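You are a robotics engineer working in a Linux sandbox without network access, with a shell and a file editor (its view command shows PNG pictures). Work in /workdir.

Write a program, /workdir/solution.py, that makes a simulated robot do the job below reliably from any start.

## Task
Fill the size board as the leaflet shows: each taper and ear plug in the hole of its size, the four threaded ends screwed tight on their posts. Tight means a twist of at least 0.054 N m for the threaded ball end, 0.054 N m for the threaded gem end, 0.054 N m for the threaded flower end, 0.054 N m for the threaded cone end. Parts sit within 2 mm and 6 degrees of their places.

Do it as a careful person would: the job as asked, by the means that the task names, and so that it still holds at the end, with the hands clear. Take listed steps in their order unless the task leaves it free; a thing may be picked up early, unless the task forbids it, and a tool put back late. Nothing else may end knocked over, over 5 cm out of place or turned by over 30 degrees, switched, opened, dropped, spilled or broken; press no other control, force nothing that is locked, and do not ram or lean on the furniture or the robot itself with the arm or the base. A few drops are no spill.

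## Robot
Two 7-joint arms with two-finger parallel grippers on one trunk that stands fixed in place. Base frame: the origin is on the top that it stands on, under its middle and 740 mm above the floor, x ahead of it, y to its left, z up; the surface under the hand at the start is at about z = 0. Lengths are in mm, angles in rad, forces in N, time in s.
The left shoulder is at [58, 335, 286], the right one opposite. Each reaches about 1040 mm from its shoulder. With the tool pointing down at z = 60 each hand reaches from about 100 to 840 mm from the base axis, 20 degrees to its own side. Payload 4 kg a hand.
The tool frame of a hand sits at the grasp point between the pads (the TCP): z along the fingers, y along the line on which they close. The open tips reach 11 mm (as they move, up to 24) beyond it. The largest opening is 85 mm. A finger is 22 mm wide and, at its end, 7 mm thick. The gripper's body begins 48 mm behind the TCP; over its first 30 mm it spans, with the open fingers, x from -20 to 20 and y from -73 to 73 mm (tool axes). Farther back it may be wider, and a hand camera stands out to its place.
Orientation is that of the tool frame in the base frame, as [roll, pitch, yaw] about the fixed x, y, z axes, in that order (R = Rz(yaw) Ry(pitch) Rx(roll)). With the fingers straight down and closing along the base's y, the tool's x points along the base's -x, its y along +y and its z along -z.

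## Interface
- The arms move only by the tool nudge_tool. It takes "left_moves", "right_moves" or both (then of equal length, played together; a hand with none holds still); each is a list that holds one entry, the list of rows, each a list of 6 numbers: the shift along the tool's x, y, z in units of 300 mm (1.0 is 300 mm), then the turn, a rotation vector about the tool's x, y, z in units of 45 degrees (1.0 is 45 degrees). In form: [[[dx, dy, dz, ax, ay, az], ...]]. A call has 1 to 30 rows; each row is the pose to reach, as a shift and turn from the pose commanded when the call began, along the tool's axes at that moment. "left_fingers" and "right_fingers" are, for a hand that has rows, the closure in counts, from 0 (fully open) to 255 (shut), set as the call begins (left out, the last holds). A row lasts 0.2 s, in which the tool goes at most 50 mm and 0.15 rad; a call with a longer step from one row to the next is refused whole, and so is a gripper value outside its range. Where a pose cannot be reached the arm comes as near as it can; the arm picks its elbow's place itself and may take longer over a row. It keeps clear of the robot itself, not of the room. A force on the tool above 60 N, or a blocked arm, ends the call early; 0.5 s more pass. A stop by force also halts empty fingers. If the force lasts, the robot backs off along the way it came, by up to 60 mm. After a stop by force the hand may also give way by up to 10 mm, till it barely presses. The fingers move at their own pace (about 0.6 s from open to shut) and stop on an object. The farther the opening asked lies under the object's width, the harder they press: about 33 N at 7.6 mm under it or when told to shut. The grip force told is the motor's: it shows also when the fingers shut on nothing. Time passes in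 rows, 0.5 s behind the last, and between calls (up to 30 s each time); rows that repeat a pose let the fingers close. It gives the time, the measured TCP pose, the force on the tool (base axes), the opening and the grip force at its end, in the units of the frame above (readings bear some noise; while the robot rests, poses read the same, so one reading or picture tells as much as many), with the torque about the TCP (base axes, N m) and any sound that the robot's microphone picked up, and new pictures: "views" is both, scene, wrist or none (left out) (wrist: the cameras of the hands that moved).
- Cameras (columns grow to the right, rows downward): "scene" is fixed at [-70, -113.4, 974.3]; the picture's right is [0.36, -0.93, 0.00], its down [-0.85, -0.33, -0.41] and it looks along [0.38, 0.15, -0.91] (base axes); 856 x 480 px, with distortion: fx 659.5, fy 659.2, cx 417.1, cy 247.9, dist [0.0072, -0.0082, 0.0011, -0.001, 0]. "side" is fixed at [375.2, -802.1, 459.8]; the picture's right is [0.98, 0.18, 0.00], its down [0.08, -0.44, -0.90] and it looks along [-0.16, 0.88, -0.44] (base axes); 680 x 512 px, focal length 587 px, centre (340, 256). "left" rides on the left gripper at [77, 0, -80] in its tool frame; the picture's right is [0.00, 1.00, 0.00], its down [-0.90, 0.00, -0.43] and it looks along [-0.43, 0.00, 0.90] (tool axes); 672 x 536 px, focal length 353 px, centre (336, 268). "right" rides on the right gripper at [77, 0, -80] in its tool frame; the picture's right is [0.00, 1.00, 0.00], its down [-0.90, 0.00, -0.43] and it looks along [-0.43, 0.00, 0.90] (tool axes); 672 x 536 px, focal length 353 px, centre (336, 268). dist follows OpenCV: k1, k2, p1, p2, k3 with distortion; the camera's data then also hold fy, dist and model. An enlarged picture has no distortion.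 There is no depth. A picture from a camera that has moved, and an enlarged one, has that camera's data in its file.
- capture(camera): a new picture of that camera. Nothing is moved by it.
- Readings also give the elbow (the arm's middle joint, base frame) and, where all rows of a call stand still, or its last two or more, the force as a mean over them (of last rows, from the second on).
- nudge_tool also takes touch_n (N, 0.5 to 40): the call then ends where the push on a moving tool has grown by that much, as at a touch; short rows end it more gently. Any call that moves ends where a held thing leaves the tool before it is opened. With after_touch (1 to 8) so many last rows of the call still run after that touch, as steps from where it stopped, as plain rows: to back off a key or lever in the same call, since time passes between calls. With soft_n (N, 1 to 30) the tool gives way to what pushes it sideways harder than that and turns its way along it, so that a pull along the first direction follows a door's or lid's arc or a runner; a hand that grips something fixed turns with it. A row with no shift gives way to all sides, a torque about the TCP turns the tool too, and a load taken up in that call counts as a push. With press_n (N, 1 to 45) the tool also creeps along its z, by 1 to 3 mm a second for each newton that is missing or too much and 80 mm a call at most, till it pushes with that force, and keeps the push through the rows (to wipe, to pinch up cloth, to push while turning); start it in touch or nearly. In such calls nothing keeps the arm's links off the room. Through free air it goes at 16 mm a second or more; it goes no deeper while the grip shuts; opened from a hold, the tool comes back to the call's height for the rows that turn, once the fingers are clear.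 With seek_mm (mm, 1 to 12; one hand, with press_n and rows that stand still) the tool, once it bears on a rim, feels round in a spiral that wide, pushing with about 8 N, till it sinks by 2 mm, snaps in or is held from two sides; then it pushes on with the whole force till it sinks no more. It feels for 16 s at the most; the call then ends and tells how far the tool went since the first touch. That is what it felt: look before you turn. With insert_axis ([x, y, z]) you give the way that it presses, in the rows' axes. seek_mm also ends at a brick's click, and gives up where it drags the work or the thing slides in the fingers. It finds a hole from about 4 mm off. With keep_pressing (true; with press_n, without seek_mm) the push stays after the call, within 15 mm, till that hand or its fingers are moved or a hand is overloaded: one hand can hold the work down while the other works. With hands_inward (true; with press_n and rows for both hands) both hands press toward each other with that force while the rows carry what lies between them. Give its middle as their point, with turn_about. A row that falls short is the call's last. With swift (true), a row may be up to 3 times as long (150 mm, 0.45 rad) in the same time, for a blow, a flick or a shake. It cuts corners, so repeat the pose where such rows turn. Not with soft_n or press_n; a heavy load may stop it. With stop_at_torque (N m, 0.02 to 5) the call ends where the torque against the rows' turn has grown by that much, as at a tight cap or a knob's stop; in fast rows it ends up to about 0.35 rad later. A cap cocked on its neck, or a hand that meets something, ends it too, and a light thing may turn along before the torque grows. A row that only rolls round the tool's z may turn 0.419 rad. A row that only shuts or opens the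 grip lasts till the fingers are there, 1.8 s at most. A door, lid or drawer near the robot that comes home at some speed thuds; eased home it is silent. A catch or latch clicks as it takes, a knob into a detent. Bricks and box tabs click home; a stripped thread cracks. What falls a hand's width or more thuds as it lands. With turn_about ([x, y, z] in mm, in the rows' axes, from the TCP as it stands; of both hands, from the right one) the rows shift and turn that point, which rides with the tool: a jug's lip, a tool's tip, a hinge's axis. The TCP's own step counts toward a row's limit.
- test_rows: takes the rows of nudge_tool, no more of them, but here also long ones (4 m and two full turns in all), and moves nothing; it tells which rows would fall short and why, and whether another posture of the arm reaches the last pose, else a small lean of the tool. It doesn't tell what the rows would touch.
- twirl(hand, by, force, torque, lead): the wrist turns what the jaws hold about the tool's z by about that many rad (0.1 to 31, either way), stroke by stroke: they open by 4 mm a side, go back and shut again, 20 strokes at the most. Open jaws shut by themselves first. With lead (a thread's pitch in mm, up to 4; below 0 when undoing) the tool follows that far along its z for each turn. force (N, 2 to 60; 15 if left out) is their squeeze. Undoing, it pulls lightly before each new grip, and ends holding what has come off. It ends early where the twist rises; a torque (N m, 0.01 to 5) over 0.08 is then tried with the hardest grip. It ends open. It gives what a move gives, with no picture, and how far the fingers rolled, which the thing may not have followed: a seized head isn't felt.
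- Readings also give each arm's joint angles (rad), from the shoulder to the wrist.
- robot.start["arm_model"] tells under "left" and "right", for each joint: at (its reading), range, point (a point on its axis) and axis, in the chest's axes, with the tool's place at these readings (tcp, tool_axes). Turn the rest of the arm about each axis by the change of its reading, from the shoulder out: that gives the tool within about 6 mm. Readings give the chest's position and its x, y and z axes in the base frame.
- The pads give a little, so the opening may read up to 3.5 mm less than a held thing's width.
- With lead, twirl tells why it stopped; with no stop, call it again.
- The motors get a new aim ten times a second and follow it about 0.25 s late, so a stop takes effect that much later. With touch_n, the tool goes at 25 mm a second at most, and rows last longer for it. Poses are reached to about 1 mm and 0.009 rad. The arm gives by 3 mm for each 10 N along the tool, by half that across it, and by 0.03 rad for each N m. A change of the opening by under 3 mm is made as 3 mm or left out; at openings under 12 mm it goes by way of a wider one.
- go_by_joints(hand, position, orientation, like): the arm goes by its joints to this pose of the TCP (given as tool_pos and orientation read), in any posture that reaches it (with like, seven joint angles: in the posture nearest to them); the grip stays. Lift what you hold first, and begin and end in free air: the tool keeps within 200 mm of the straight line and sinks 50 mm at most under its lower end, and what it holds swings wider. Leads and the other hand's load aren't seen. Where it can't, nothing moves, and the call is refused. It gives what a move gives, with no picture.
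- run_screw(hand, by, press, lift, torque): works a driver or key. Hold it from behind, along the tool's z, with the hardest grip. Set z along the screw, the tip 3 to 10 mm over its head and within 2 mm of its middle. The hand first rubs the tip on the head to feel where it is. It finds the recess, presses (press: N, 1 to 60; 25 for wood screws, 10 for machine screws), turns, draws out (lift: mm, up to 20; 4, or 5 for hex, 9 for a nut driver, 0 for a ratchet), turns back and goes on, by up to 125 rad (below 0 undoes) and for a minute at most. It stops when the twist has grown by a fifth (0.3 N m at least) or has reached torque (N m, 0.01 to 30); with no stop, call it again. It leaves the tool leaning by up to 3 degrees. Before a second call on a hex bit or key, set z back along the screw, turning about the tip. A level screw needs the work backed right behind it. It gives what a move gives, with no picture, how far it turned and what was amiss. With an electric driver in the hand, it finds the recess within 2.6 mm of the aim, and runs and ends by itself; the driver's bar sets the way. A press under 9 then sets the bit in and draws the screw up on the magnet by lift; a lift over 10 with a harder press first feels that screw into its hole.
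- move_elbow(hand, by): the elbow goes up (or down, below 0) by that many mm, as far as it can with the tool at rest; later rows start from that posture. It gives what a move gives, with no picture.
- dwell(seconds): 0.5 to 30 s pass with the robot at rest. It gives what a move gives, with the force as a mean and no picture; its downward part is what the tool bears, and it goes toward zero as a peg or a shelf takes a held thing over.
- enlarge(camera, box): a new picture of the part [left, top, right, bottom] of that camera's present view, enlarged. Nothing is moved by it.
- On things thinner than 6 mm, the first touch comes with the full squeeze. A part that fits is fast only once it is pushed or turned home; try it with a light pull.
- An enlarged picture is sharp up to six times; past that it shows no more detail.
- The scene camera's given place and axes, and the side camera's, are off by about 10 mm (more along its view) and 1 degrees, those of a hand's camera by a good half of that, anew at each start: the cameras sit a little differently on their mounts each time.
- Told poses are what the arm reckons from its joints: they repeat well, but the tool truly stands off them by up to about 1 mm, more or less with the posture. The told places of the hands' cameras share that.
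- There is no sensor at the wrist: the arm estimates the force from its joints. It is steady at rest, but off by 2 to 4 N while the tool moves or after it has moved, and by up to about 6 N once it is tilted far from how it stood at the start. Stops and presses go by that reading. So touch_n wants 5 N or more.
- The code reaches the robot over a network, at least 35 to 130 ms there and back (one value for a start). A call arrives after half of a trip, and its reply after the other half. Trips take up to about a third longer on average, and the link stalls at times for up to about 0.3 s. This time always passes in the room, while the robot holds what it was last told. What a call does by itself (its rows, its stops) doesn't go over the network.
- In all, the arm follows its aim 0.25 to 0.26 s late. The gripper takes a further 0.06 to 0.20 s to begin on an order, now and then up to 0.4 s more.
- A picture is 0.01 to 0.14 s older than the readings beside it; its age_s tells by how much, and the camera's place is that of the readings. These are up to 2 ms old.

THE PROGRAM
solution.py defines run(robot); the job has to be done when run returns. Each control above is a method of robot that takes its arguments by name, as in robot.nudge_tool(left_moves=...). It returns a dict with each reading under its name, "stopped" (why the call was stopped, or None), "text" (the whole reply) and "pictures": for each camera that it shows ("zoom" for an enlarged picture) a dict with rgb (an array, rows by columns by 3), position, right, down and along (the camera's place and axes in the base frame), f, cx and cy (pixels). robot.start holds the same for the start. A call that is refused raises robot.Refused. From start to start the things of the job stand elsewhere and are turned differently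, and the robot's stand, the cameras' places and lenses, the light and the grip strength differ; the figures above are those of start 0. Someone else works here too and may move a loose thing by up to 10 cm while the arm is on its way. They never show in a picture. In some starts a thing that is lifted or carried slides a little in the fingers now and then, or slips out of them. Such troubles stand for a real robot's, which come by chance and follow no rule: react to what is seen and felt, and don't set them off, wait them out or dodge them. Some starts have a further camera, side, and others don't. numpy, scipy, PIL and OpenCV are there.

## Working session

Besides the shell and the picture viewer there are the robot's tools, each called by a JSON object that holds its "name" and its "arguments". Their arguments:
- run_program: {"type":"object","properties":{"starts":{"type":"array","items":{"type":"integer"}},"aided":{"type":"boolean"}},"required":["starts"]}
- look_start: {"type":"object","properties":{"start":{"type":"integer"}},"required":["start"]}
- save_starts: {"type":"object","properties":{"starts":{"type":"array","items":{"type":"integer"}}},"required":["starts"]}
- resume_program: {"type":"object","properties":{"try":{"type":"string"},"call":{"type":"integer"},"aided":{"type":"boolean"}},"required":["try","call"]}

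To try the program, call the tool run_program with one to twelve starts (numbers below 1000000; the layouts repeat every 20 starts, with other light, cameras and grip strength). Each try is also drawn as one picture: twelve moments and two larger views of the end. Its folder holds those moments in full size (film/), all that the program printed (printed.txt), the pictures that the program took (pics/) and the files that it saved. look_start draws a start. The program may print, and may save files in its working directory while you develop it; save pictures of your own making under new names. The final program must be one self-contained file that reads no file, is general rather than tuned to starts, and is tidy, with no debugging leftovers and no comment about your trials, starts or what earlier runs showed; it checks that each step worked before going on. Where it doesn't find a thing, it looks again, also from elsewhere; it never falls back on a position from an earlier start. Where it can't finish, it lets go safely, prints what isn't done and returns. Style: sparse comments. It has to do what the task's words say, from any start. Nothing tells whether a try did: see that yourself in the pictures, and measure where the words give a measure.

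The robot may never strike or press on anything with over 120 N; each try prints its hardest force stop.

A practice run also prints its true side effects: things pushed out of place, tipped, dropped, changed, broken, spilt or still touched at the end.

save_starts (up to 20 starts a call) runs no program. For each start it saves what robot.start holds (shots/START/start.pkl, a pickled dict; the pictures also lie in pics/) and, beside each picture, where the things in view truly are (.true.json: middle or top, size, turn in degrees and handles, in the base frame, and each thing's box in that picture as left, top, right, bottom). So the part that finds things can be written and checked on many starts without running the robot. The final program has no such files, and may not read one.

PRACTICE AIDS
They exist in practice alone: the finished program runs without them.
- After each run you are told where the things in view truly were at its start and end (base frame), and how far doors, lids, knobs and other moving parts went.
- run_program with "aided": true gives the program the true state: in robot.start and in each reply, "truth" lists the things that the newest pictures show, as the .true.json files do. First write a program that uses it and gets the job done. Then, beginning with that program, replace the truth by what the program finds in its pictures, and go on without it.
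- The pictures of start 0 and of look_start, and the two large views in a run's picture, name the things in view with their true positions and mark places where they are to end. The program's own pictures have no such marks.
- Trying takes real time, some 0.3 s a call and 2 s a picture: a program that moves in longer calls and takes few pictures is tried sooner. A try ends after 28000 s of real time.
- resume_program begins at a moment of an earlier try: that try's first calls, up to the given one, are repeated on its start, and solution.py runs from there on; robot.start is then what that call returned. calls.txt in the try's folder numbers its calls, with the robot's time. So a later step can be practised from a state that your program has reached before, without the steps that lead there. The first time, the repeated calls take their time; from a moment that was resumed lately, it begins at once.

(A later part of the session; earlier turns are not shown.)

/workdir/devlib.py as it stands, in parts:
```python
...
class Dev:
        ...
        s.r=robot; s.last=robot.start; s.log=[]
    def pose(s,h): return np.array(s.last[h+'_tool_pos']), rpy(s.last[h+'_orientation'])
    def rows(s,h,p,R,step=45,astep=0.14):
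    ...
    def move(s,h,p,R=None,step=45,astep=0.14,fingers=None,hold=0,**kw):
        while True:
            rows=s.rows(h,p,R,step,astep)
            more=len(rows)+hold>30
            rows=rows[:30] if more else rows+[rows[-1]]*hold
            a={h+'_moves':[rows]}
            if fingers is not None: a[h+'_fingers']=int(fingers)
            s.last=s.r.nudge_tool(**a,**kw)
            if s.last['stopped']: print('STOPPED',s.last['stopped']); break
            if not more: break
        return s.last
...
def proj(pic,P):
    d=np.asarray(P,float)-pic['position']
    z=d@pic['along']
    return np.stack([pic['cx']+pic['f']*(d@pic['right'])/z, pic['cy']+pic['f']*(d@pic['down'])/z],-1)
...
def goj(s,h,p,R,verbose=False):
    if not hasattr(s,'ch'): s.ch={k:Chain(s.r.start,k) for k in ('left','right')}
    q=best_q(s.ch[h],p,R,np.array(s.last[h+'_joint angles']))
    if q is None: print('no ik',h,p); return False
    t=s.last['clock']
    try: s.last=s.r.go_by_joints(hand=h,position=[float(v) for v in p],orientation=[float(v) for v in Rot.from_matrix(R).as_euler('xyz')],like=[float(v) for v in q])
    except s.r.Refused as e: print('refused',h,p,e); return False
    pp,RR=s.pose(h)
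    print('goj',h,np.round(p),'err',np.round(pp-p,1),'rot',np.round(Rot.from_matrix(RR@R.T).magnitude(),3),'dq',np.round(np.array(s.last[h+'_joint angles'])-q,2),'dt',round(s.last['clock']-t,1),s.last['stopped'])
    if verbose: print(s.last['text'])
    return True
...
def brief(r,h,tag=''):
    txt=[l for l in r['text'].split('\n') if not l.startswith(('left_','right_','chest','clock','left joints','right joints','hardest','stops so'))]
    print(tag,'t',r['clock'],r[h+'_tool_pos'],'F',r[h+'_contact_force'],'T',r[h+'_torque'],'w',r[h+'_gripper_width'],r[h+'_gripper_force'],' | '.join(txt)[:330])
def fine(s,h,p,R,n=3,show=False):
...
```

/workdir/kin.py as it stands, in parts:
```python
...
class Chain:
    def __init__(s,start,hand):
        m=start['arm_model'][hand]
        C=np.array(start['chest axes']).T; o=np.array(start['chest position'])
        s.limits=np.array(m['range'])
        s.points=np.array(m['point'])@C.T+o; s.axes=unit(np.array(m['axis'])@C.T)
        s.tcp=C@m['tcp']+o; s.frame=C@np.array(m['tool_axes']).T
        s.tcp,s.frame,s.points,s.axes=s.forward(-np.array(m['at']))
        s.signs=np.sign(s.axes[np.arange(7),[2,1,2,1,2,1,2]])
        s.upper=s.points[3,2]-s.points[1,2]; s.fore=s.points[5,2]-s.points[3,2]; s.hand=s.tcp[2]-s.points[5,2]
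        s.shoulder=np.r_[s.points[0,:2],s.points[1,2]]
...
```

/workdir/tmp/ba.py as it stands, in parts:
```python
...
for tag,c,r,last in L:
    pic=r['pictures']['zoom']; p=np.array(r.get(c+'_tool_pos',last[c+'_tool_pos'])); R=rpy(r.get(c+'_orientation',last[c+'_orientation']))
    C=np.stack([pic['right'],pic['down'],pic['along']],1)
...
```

View /workdir/tmp/m.png

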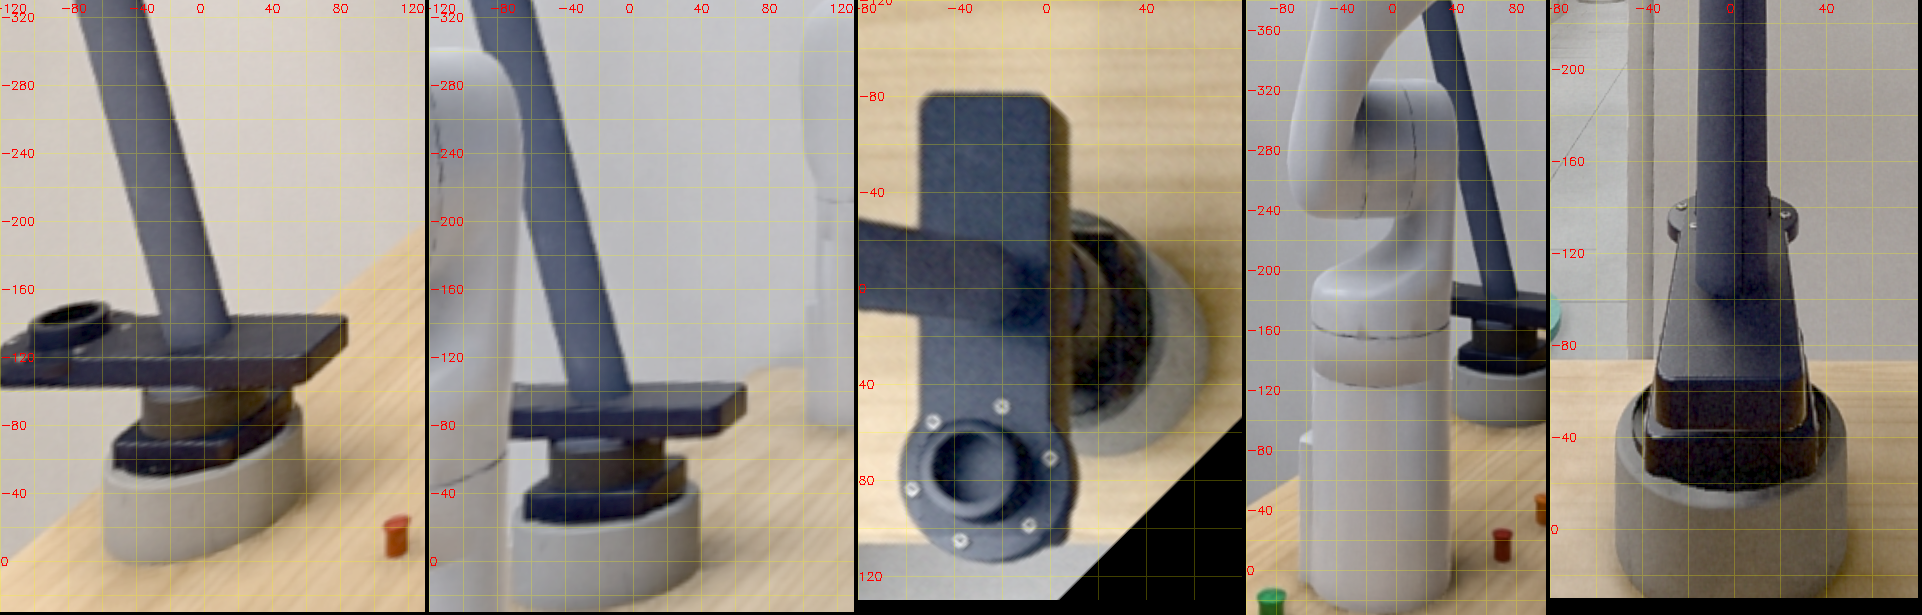

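```bash
cd /workdir; mkdir -p src
cat > build.sh <<'EOF'
#!/bin/bash
cd /workdir
python3 - <<'PY'
import glob
open('lib.py','w').write('\n\n'.join(open(f).read().strip('\n')+'\n' for f in sorted(glob.glob('src/*.py'))))
PY
python3 -c "import ast;ast.parse(open('/workdir/lib.py').read())" && { [ "$1" = final ] && cp lib.py solution.py; wc -l lib.py; }
EOF
chmod +x build.sh
cat > src/10_base.py <<'EOF'
"""Fills the size board: the tapers, then the ear plugs, then the threaded ends. Units: mm, rad, N."""
import itertools
from collections import namedtuple

import cv2
import numpy as np
from scipy.ndimage import map_coordinates
from scipy.optimize import least_squares
from scipy.sparse.csgraph import dijkstra
from scipy.spatial import cKDTree
from scipy.spatial.transform import Rotation

HANDS = ("left", "right")
EX, EY, EZ = np.eye(3)
DOWN = np.diag([-1.0, 1.0, -1.0])
DEG = np.pi / 180


class Setback(Exception):
    """A step didn't work; it may be tried again."""


# ---------------------------------------------------------------- geometry

def norm(v):
    return np.linalg.norm(v, axis=-1)


def unit(v):
    return v / np.maximum(norm(v), 1e-9)[..., None]


def turn(axis, angle):
    k = np.cross(np.eye(3), axis)
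    angle = np.asarray(angle, float)[..., None, None]
    return np.eye(3) + np.sin(angle) * k + (1 - np.cos(angle)) * (k @ k)


def from_rotvec(v):
    return Rotation.from_rotvec(v).as_matrix()


def to_rotvec(frame):
    return Rotation.from_matrix(frame).as_rotvec()


def angle_between(a, b):
    return float(np.arccos(np.clip(a @ b, -1, 1)))


def frame_along(axis):
    x = unit(np.cross(EX if abs(axis[0]) < 0.9 else EY, axis))
    return np.stack([x, np.cross(axis, x), axis], -1)


def circle(count):
    a = np.arange(count) * 2 * np.pi / count
    return np.stack([np.cos(a), np.sin(a), 0 * a], -1)


class Pose(namedtuple("Pose", "p R")):
    """A position and a frame, or arrays of them."""

    def __matmul__(self, other):
        return Pose(self.p + np.einsum("...ij,...j->...i", self.R, other.p), self.R @ other.R)

    def inverse(self):
        return Pose(-np.einsum("...ji,...j->...i", self.R, self.p), np.swapaxes(self.R, -1, -2))

    def apply(self, points):
        origin = self.p if self.p.ndim == 1 else self.p[..., None, :]
        return np.asarray(points, float) @ np.swapaxes(self.R, -1, -2) + origin

    def shifted(self, by):
        return Pose(self.p + by, self.R)

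    def pick(self, index):
        return Pose(self.p[index], self.R[index])

    @property
    def axis(self):
        return self.R[..., 2]


def flat_pose(x, y, yaw, z=0.0):
    return Pose(np.array([x, y, z], float), turn(EZ, yaw))


ORIGIN = flat_pose(0, 0, 0)
Solid = namedtuple("Solid", "pose half round")


def box(pose, low, high):
    low, high = np.array(low, float), np.array(high, float)
    return Solid(Pose(pose.apply((low + high) / 2), pose.R), (high - low) / 2, False)


def cylinder(a, b, radius):
    a, b = np.array(a, float), np.array(b, float)
    return Solid(Pose((a + b) / 2, frame_along(unit(b - a))), np.array([radius, radius, norm(b - a) / 2]), True)


def clearance(solids, points, radii=0.0, enough=60.0):
    """Gap between each sphere and the nearest solid, up to enough."""
    flat = points.reshape(-1, 3).astype(np.float32)
    gap = np.full(len(flat), np.inf, np.float32)
    reach = enough + np.max(radii)
    low, high = flat.min(0) - reach, flat.max(0) + reach
    for pose, half, is_round in solids:
        extent = np.abs(pose.R) @ half
        if np.any(pose.p + extent < low) or np.any(pose.p - extent > high):
            continue
        x, y, z = np.abs(pose.R.T.astype(np.float32) @ (flat - pose.p.astype(np.float32)).T)
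        sides = [np.sqrt(x * x + y * y) - half[0]] if is_round else [x - half[0], y - half[1]]
        sides = np.array(sides + [z - half[2]], np.float32)
        gap = np.minimum(gap, np.sqrt((np.maximum(sides, 0) ** 2).sum(0)) + np.minimum(sides.max(0), 0))
    return np.minimum(gap.reshape(points.shape[:-1]) - radii, enough)
EOF
cat > src/20_arm.py <<'EOF'
# ---------------------------------------------------------------- the robot's body

MAST = [cylinder([0, 0, 0], [0, 0, 42], 51), cylinder([0, 0, 40], [0, 0, 90], 42),
        box(ORIGIN, [-112, -27, 86], [68, 27, 106]), cylinder([-3, 0, 105], [-220, 0, 1000], 19)]
PAD_HALF_WIDTH = 11.0
PAD_LENGTH = 37.0
SWIVELS = np.array([0, 0.25, -0.25, 0.5, -0.5, 0.8, -0.8, 1.1, -1.1])
JOINT_WEIGHTS = np.array([1.0, 1.5, 1.0, 1.5, 0.6, 0.9, 0.25])


def tip_reach(width):
    """How far the fingertips stand out beyond the TCP at this opening."""
    return np.sqrt(57.15 ** 2 - (width / 2 - 4.8) ** 2) - 32.75


def hand_spheres(width):
    """Rows of x, y, z, radius in the tool frame. The radii include a margin."""
    y, tip = width / 2, tip_reach(width)
    half = [(x, y + t, tip, 0.6) for x in (0, 11) for t in (0, 7)]
    half += [(x, y + 3.5, tip - d, 4.3) for x in (2.5, 7.5) for d in (4, 11, 19, 28)]
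    half += [(3, y + 9, tip - d, 6) for d in (12, 22)]
    half += [(5, y + 8, tip - 40, 12), (11, (y + 20) / 2, (tip - 120) / 2, 12)]
    half += [(5, (y + 26) * (1 - t) + 60 * t, (tip - 50) * (1 - t) - 70 * t, 14) for t in (0, 0.33, 0.66, 1)]
    half += [(0, 14, -68, 22), (0, 27, -88, 22), (19, 19, -119, 19)]
    spheres = {(sx * a, sy * b, c, r) for a, b, c, r in half for sx in (1, -1) for sy in (1, -1)}
    spheres |= {(-47, b, c, 16) for b in (-8, 8) for c in (-95, -112)}
    spheres |= {(80, 0, -103, 27), (50, 0, -122, 14)}
    spheres |= {(a, b, -158, 20) for a in (42, 68) for b in (-30, 0, 30)}
    spheres |= {(0, 0, -c, 47) for c in (145, 180, 215, 250, 280)}
    return np.array(sorted(spheres))


def euler_zyz(frame, sign):
    return (np.arctan2(sign * frame[..., 1, 2], sign * frame[..., 0, 2]),
            np.arccos(np.clip(frame[..., 2, 2], -1, 1)) * sign,
            np.arctan2(sign * frame[..., 2, 1], -sign * frame[..., 2, 0]))


class Chain:
    """Kinematics of one arm, from the model that the robot tells."""

    def __init__(self, start, hand):
        model = start["arm_model"][hand]
        chest = Pose(np.array(start["chest position"]), np.array(start["chest axes"]).T)
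        self.limits = np.array(model["range"])
        self.points = chest.apply(model["point"])
        self.axes = unit(np.array(model["axis"]) @ chest.R.T)
        self.tool = chest @ Pose(np.array(model["tcp"]), np.array(model["tool_axes"]).T)
        self.tool, self.points, self.axes = self.forward(-np.array(model["at"]))
        self.signs = np.sign(self.axes[np.arange(7), [2, 1, 2, 1, 2, 1, 2]])
        heights = self.points[:, 2]
        self.upper, self.fore = heights[3] - heights[1], heights[5] - heights[3]
        self.wrist = self.tool.p[2] - heights[5]
        self.shoulder = np.r_[self.points[0, :2], heights[1]]
        self.column = cylinder(self.shoulder * [1, 1, 0], self.shoulder + 45 * EZ, 48)

    def forward(self, q):
        frame, shift = np.eye(3), np.zeros(q.shape[:-1] + (3,))
        points, axes = [], []
        for i in range(7):
            points.append(frame @ self.points[i] + shift)
            axes.append(frame @ self.axes[i] + 0 * shift)
            frame = frame @ turn(self.axes[i], q[..., i])
            shift = points[-1] - frame @ self.points[i]
        return Pose(shift, frame) @ self.tool, np.stack(points, -2), np.stack(axes, -2)

    def _ideal_inverse(self, p, frame, swivel, flip):
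        to_wrist = p - self.wrist * frame[..., 2] - self.shoulder
        u = unit(to_wrist)
        cosine = (norm(to_wrist) ** 2 - self.upper ** 2 - self.fore ** 2) / (2 * self.upper * self.fore)
        bend = np.arccos(np.clip(cosine, -1, 1))
        lift = np.arctan2(self.fore * np.sin(bend), self.upper + self.fore * np.cos(bend))[..., None]
        level = unit(np.cross(EZ, u))
        v = np.cos(swivel)[..., None] * np.cross(u, level) + np.sin(swivel)[..., None] * level
        z, y = np.cos(lift) * u + np.sin(lift) * v, np.cross(v, u)
        upper = np.stack([np.cross(y, z), y, z], -1)
        wrist = np.swapaxes(upper @ turn(EY, bend), -1, -2) @ frame @ self.tool.R.T
        angles = np.broadcast_arrays(*euler_zyz(upper, 1), bend, *euler_zyz(wrist, flip))
        return np.stack(angles, -1) * self.signs

    def inverse(self, pose, swivel, flip):
        """Joint angles for an elbow swivel and a wrist flip, and their margin to the limits."""
        aim = pose.p
        for _ in range(3):
            q = self._ideal_inverse(aim, pose.R, swivel, flip)
            miss = pose.p - self.forward(q)[0].p
            aim = aim + miss
        return q, np.where(norm(miss) < 2, self.margin(q), -1.0)

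    def margin(self, q):
        return np.minimum(q - self.limits[:, 0], self.limits[:, 1] - q).min(-1)

    def follow(self, q, pose):
        """The joint angles that the arm comes to when it moves on from q to a pose nearby."""
        for _ in range(5):
            tool, points, axes = self.forward(q)
            twist = to_rotvec((pose.R @ np.swapaxes(tool.R, -1, -2)).reshape(-1, 3, 3)).reshape(tool.p.shape)
            error = np.concatenate([pose.p - tool.p, 300 * twist], -1)
            jacobian = np.concatenate([np.cross(axes, tool.p[..., None, :] - points), 300 * axes], -1)
            damped = np.swapaxes(jacobian, -1, -2) @ jacobian + 50 * np.eye(6)
            q = q + (jacobian @ np.linalg.solve(damped, error[..., None]))[..., 0]
        return q, np.where(norm(error) < 2, self.margin(q), -1.0)

    def link_spheres(self, q):
        """Spheres along the upper arm and forearm."""
        points = self.forward(q)[1]
        t = np.linspace(0, 1, 7)[1:, None]
        upper = points[..., 1:2, :] * (1 - t[1:]) + points[..., 3:4, :] * t[1:]
        fore = points[..., 3:4, :] * (1 - t) + points[..., 5:6, :] * t
        return np.concatenate([upper, fore], -2), np.array([68.0] * 4 + [75] + [62] * 6)

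    def link_solids(self, q):
        tool, points, _ = self.forward(q)
        ends = [points[1], points[3], points[5], tool.apply([0, 0, -100])]
        solids = [cylinder(a - 45 * unit(b - a), b + 45 * unit(b - a), 55) for a, b in zip(ends, ends[1:])]
        return solids + [box(tool, [-60, -75, -170], [100, 75, 25]), self.column]


class Arm:
    """One arm with its gripper and camera: plans and makes its moves."""

    def __init__(self, rig, hand):
        self.rig, self.hand = rig, hand
        self.chain = Chain(rig.reading, hand)
        self.aim = self.pose
        self.load = np.zeros((0, 4))
        self.mount = rig.nominal_mount(hand)

    def read(self, name):
        return np.array(self.rig.reading[f"{self.hand}_{name}"], float)

    @property
    def pose(self):
        return Pose(self.read("tool_pos"), Rotation.from_euler("xyz", self.read("orientation")).as_matrix())

    @property
    def q(self):
        return self.read("joint angles")

    @property
    def width(self):
        return float(self.read("gripper_width"))

    @property
    def other(self):
        return self.rig.arms[HANDS[1 - HANDS.index(self.hand)]]

    def own_solids(self, other_q=None):
        return MAST + self.other.chain.link_solids(self.other.q if other_q is None else other_q)

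    def hand_gap(self, poses, solids, spheres, enough=60.0):
        return clearance(solids + [self.chain.column], poses.apply(spheres[:, :3]), spheres[:, 3], enough).min(-1)

    def link_gap(self, q, solids):
        points, radii = self.chain.link_spheres(q)
        fore = clearance([self.chain.column], points[..., -4:, :], radii[-4:]).min(-1)
        return np.minimum(clearance(solids, points, radii).min(-1), fore)

    def postures(self, poses, solids, near, then=None):
        """The best posture for each pose, with its cost (inf if none); then lists poses to go on to."""
        count = len(poses.p)
        swivel, flip = (a.ravel() for a in np.meshgrid(SWIVELS, [1, -1]))
        q, margin = self.chain.inverse(poses.pick(np.s_[:, None]), swivel, flip)
        rows, columns = np.nonzero(margin > 0.04)
        best, cost = np.zeros((count, 7)), np.full(count, np.inf)
        if not len(rows):
            return best, cost
        q, margin = q[rows, columns], margin[rows, columns]
        gap = self.link_gap(q, solids)
        for pose in then or []:
            later, later_margin = self.chain.follow(q, pose.pick(rows))
            margin, gap = np.minimum(margin, later_margin), np.minimum(gap, self.link_gap(later, solids))
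        price = (0.25 * np.abs(q - near) @ JOINT_WEIGHTS + 0.5 * swivel[columns] ** 2
                 + 4 * np.maximum(0.3 - margin, 0) + 0.03 * np.maximum(40 - gap, 0)
                 + 2 * np.maximum(0.25 - np.abs(q[:, 5]), 0))
        price[(margin < 0.04) | (gap < 0)] = np.inf
        order = np.argsort(-price)
        best[rows[order]], cost[rows[order]] = q[order], price[order]
        return best, cost

    def _gap(self, q, solids, spheres):
        return np.minimum(self.hand_gap(self.chain.forward(q)[0], solids, spheres, 30), self.link_gap(q, solids))

    def _stops(self, start, goal, solids, spheres, rng):
        """Postures that a way round may lead through: above both ends, and scattered between them."""
        stops = []
        for q, rise in itertools.product((start, goal), (50, 120, 220)):
            raised, margin = self.chain.follow(q, self.chain.forward(q)[0].shifted(rise * EZ))
            stops += [raised] * bool(margin > 0.03)
        t = rng.uniform(0, 1, (250, 1))
        scattered = start + (goal - start) * t + rng.normal(0, 1, (250, 7)) * rng.uniform(0.05, 0.5, (250, 1))
        stops = np.array(stops + list(scattered[self.chain.margin(scattered) > 0.05]))
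        return stops[self._gap(stops, solids, spheres) > 15][:70]

    def route(self, goal, solids, attempt=0):
        """Postures to go through, by straight lines in joint space; None if there is no way."""
        start = self.q
        spheres = np.vstack([hand_spheres(self.width), self.load])
        ends = np.array([start, goal])
        end_points, end_gaps = self.chain.forward(ends)[0].p, self._gap(ends, solids, spheres)

        def free(a, b):
            q = np.linspace(a, b, int(np.abs(b - a) @ JOINT_WEIGHTS / 0.035) + 3)
            away = norm(self.chain.forward(q)[0].p[:, None] - end_points)
            needed = np.minimum((end_gaps - 2 + 0.1 * away).min(1), 12)
            return np.all(self._gap(q, solids, spheres) >= needed)

        if attempt == 0 and free(start, goal):
            return [goal]
        nodes = np.vstack([ends, self._stops(start, goal, solids, spheres, np.random.default_rng(attempt))])
        lengths = np.abs(nodes[:, None] - nodes) @ JOINT_WEIGHTS + 0.3
        lengths[0, 1] = lengths[1, 0] = 0
        checked = set()
        for _ in range(200):
            before = dijkstra(lengths, indices=1, return_predecessors=True)[1]
            if before[0] < 0:
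                break
            path = [0]
            while path[-1] != 1:
                path.append(before[path[-1]])
            for a, b in zip(path, path[1:]):
                if (a, b) not in checked and not free(nodes[a], nodes[b]):
                    lengths[a, b] = lengths[b, a] = 0
                    break
                checked.add((a, b))
            else:
                return list(nodes[path[1:]])
        return None

    def travel(self, goal, pose, solids):
        """Goes through free air to the pose, in the posture goal."""
        solids = solids + self.own_solids()
        for attempt in range(3):
            stops = self.route(goal, solids, attempt)
            try:
                for stop in stops or []:
                    pieces = int(np.abs(stop - self.q)[:6].max() / 1.0) + 1
                    for q in np.linspace(self.q, stop, pieces + 1)[1:]:
                        self._go(q, pose if np.allclose(q, goal) else self.chain.forward(q)[0])
                if stops:
                    return
            except self.rig.robot.Refused:
                continue
        raise Setback(f"the {self.hand} arm found no way")

    def _go(self, q, pose):
        orientation = Rotation.from_matrix(pose.R).as_euler("xyz")
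        reply = self.rig.call("go_by_joints", hand=self.hand, position=pose.p.tolist(),
                              orientation=orientation.tolist(), like=q.tolist())
        self.aim = self.pose if reply["stopped"] else pose
        if reply["stopped"]:
            raise Setback(reply["stopped"])

    def nudge(self, rows, **options):
        return self.rig.call("nudge_tool", **{f"{self.hand}_moves": [np.asarray(rows, float).tolist()]}, **options)

    def slide(self, pose, step=12.0, **options):
        """Moves in a straight line. Returns why it stopped short, or None."""
        shift = self.aim.inverse() @ pose
        twist = to_rotvec(shift.R)
        count = min(int(max(norm(shift.p) / step, norm(twist) / 0.1)) + 1, 29)
        shares = np.r_[np.arange(1, count + 1) / count, 1][:, None]
        stopped = self.nudge(shares * np.r_[shift.p / 300, twist / (45 * DEG)], **options)["stopped"]
        short = norm(self.pose.p - pose.p) > 2.5
        self.aim = self.pose if stopped or short else pose
        return stopped or ("fell short" if short else None)

    def press(self, force, rows=4, **options):
        reply = self.nudge(np.zeros((rows, 6)), press_n=force, **options)
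        self.aim = self.pose
        return reply

    def fingers(self, width):
        counts = int(np.clip(round((85.1 - width) * 3), 0, 255))
        return self.nudge(np.zeros((3, 6)), **{f"{self.hand}_fingers": counts})


class Rig:
    """The robot with its latest readings."""

    def __init__(self, robot):
        self.robot, self.reading = robot, robot.start
        self.arms = {hand: Arm(self, hand) for hand in HANDS}

    def call(self, name, **arguments):
        self.reading = getattr(self.robot, name)(**arguments)
        return self.reading

    def nominal_mount(self, hand):
        picture = self.robot.start["pictures"][hand]
        tool = Pose(np.array(self.robot.start[f"{hand}_tool_pos"]),
                    Rotation.from_euler("xyz", self.robot.start[f"{hand}_orientation"]).as_matrix())
        axes = np.stack([picture["right"], picture["down"], picture["along"]], 1)
        return tool.inverse() @ Pose(np.array(picture["position"]), Rotation.from_matrix(axes).as_matrix())
EOF
./build.sh; cat > solution.py <<'EOF'
import sys,pickle,time
sys.path.insert(0,'/workdir')
from lib import *
def run(robot):
    t0=time.time()
    rig=Rig(robot); out=[]
    room=[box(ORIGIN,[-2000,-2000,-100],[2000,2000,100]),box(ORIGIN,[600,-2000,0],[2000,2000,2000]),box(ORIGIN,[-2000,630,0],[2000,2000,2000]),
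          box(Pose(np.array([390,0,0.]),turn(EY,30*DEG)),[0,-400,0],[200,400,310])]
    def go(h,x,y,z,yaw,pitch=0):
        a=rig.arms[h]; P=Pose(np.array([x,y,z],float),turn(EZ,yaw)@turn(EY,pitch)@DOWN)
        q,c=a.postures(P.pick(None),room+a.own_solids(),a.q)
        if not np.isfinite(c[0]): print('no posture',h,x,y,z,yaw); return False
        try: a.travel(q[0],P,room)
        except Setback as e: print('setback',h,x,y,z,yaw,e); return False
        return True
    def snap(h):
        r=robot.capture(camera=h); out.append((h,rig.arms[h].pose,r['pictures'][h],r.get('truth')))
    park={'left':(300,400,340,0),'right':(300,-450,340,0)}
    for h in HANDS: go(h,*park[h])
    for h,stops in (('left',[(330,330,300,0),(330,60,300,0),(330,60,300,3.0),(330,330,300,3.0),(300,400,300,1.4)]),('right',[(330,-400,300,0),(330,-150,300,0),(330,-150,300,-3.0),(330,-400,300,-3.0),(170,-600,300,2.2)])):
        for s in stops:
            if go(h,*s): snap(h)
        go(h,*park[h])
    pickle.dump((out,robot.start['truth'],{h:rig.arms[h].mount for h in HANDS}),open('survey.pkl','wb'))
    print(time.time()-t0,rig.reading['clock'])
EOF
```

```text
413 lib.py
```

{"name": "run_program", "arguments": {"starts": [6], "aided": true}}

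```text
start 6: the program ran to its end; ended at 61 s after 25 calls; force stops 0; side effects: none; picture: runs/007_start6/film.png
truly, at the start (base frame, mm): stretching taper middle [251.0, 157.0, 37.0], turned -107.0 degrees; stone ear plug middle [119.0, -266.0, 10.0], turned 158.0 degrees; stretching taper middle [303.0, 164.0, 38.0], turned -107.0 degrees; stone ear plug middle [124.0, -200.0, 10.0], turned 103.0 degrees; stretching taper middle [237.0, 114.0, 40.0], turned -107.0 degrees; stone ear plug middle [30.0, -412.0, 10.0], turned 2.0 degrees; stretching taper middle [276.0, 78.0, 41.0], turned -107.0 degrees; stone ear plug middle [416.0, -465.0, 10.0], turned -69.0 degrees; stretching taper middle [175.0, 32.0, 39.0], turned 2.0 degrees; stone ear plug middle [389.0, 51.0, 10.0], turned 110.0 degrees; threaded ball end middle [307.0, -475.0, 7.0], turned 57.0 degrees; threaded gem end middle [181.0, -375.0, 8.0], turned -58.0 degrees; threaded flower end middle [503.0, -397.0, 7.0], turned 180.0 degrees; threaded cone end middle [109.0, -497.0, 6.0], turned -56.0 degrees; suede tassel middle [649.0, 200.0, 305.0], turned -86.0 degrees; suede tassel middle [649.0, 290.0, 305.0], turned -91.0 degrees
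truly, at the end (base frame, mm): stretching taper middle [251.0, 157.0, 37.0], turned -107.0 degrees; stone ear plug middle [119.0, -266.0, 10.0], turned 158.0 degrees; stretching taper middle [303.0, 164.0, 38.0], turned -107.0 degrees; stone ear plug middle [124.0, -200.0, 10.0], turned 103.0 degrees; stretching taper middle [237.0, 114.0, 40.0], turned -107.0 degrees; stone ear plug middle [30.0, -412.0, 10.0], turned 2.0 degrees; stretching taper middle [276.0, 78.0, 41.0], turned -107.0 degrees; stone ear plug middle [416.0, -465.0, 10.0], turned -69.0 degrees; stretching taper middle [175.0, 32.0, 39.0], turned 2.0 degrees; stone ear plug middle [389.0, 51.0, 10.0], turned 110.0 degrees; threaded ball end middle [307.0, -475.0, 7.0], turned 57.0 degrees; threaded gem end middle [181.0, -375.0, 8.0], turned -58.0 degrees; threaded flower end middle [503.0, -397.0, 7.0], turned 180.0 degrees; threaded cone end middle [109.0, -497.0, 6.0], turned -56.0 degrees; suede tassel middle [649.0, 200.0, 305.0], turned -86.0 degrees; suede tassel middle [649.0, 290.0, 305.0], turned -91.0 degrees
setback left 300 400 340 0 stopped (left hand): the arm was blocked (upper arm on something outside); the commanded pose is now the measured one
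setback left 330 330 300 0 stopped (left hand): the arm was blocked (upper arm on something outside); the commanded pose is now the measured one
setback left 330 330 300 3.0 stopped (left hand): the arm was blocked (upper arm on something outside); the commanded pose is now the measured one
setback left 300 400 300 1.4 stopped (left hand): the arm was blocked; the commanded pose is now the measured one
setback left 300 400 340 0 stopped (left hand): the arm was blocked (upper arm on something outside); the commanded pose is now the measured one
22.223169088363647 60.6
```

```bash
cd /workdir; ls; cat build.sh; cat src/10_base.py
```

```text
__pycache__
all_truth.txt
build.sh
devlib.py
kin.py
lib.py
mont.py
ortho.py
pics
runs
shots
solution.py
src
start0
tmp
#!/bin/bash
cd /workdir
python3 - <<'PY'
import glob
open('lib.py','w').write('\n\n'.join(open(f).read().strip('\n')+'\n' for f in sorted(glob.glob('src/*.py'))))
PY
python3 -c "import ast;ast.parse(open('/workdir/lib.py').read())" && { [ "$1" = final ] && cp lib.py solution.py; wc -l lib.py; }
"""Fills the size board: the tapers, then the ear plugs, then the threaded ends. Units: mm, rad, N."""
import itertools
from collections import namedtuple

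import cv2
import numpy as np
from scipy.ndimage import map_coordinates
from scipy.optimize import least_squares
from scipy.sparse.csgraph import dijkstra
from scipy.spatial import cKDTree
from scipy.spatial.transform import Rotation

HANDS = ("left", "right")
EX, EY, EZ = np.eye(3)
DOWN = np.diag([-1.0, 1.0, -1.0])
DEG = np.pi / 180


class Setback(Exception):
    """A step didn't work; it may be tried again."""


# ---------------------------------------------------------------- geometry

def norm(v):
    return np.linalg.norm(v, axis=-1)


def unit(v):
    return v / np.maximum(norm(v), 1e-9)[..., None]


def turn(axis, angle):
    k = np.cross(np.eye(3), axis)
    angle = np.asarray(angle, float)[..., None, None]
    return np.eye(3) + np.sin(angle) * k + (1 - np.cos(angle)) * (k @ k)


def from_rotvec(v):
    return Rotation.from_rotvec(v).as_matrix()


def to_rotvec(frame):
    return Rotation.from_matrix(frame).as_rotvec()


def angle_between(a, b):
    return float(np.arccos(np.clip(a @ b, -1, 1)))


def frame_along(axis):
    x = unit(np.cross(EX if abs(axis[0]) < 0.9 else EY, axis))
    return np.stack([x, np.cross(axis, x), axis], -1)


def circle(count):
    a = np.arange(count) * 2 * np.pi / count
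    return np.stack([np.cos(a), np.sin(a), 0 * a], -1)


class Pose(namedtuple("Pose", "p R")):
    """A position and a frame, or arrays of them."""

    def __matmul__(self, other):
        return Pose(self.p + np.einsum("...ij,...j->...i", self.R, other.p), self.R @ other.R)

    def inverse(self):
        return Pose(-np.einsum("...ji,...j->...i", self.R, self.p), np.swapaxes(self.R, -1, -2))

    def apply(self, points):
        origin = self.p if self.p.ndim == 1 else self.p[..., None, :]
        return np.asarray(points, float) @ np.swapaxes(self.R, -1, -2) + origin

    def shifted(self, by):
        return Pose(self.p + by, self.R)

    def pick(self, index):
        return Pose(self.p[index], self.R[index])

    @property
    def axis(self):
        return self.R[..., 2]


def flat_pose(x, y, yaw, z=0.0):
    return Pose(np.array([x, y, z], float), turn(EZ, yaw))


ORIGIN = flat_pose(0, 0, 0)
Solid = namedtuple("Solid", "pose half round")


def box(pose, low, high):
    low, high = np.array(low, float), np.array(high, float)
    return Solid(Pose(pose.apply((low + high) / 2), pose.R), (high - low) / 2, False)


def cylinder(a, b, radius):
    a, b = np.array(a, float), np.array(b, float)
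    return Solid(Pose((a + b) / 2, frame_along(unit(b - a))), np.array([radius, radius, norm(b - a) / 2]), True)


def clearance(solids, points, radii=0.0, enough=60.0):
    """Gap between each sphere and the nearest solid, up to enough."""
    flat = points.reshape(-1, 3).astype(np.float32)
    gap = np.full(len(flat), np.inf, np.float32)
    reach = enough + np.max(radii)
    low, high = flat.min(0) - reach, flat.max(0) + reach
    for pose, half, is_round in solids:
        extent = np.abs(pose.R) @ half
        if np.any(pose.p + extent < low) or np.any(pose.p - extent > high):
            continue
        x, y, z = np.abs(pose.R.T.astype(np.float32) @ (flat - pose.p.astype(np.float32)).T)
        sides = [np.sqrt(x * x + y * y) - half[0]] if is_round else [x - half[0], y - half[1]]
        sides = np.array(sides + [z - half[2]], np.float32)
        gap = np.minimum(gap, np.sqrt((np.maximum(sides, 0) ** 2).sum(0)) + np.minimum(sides.max(0), 0))
    return np.minimum(gap.reshape(points.shape[:-1]) - radii, enough)
```

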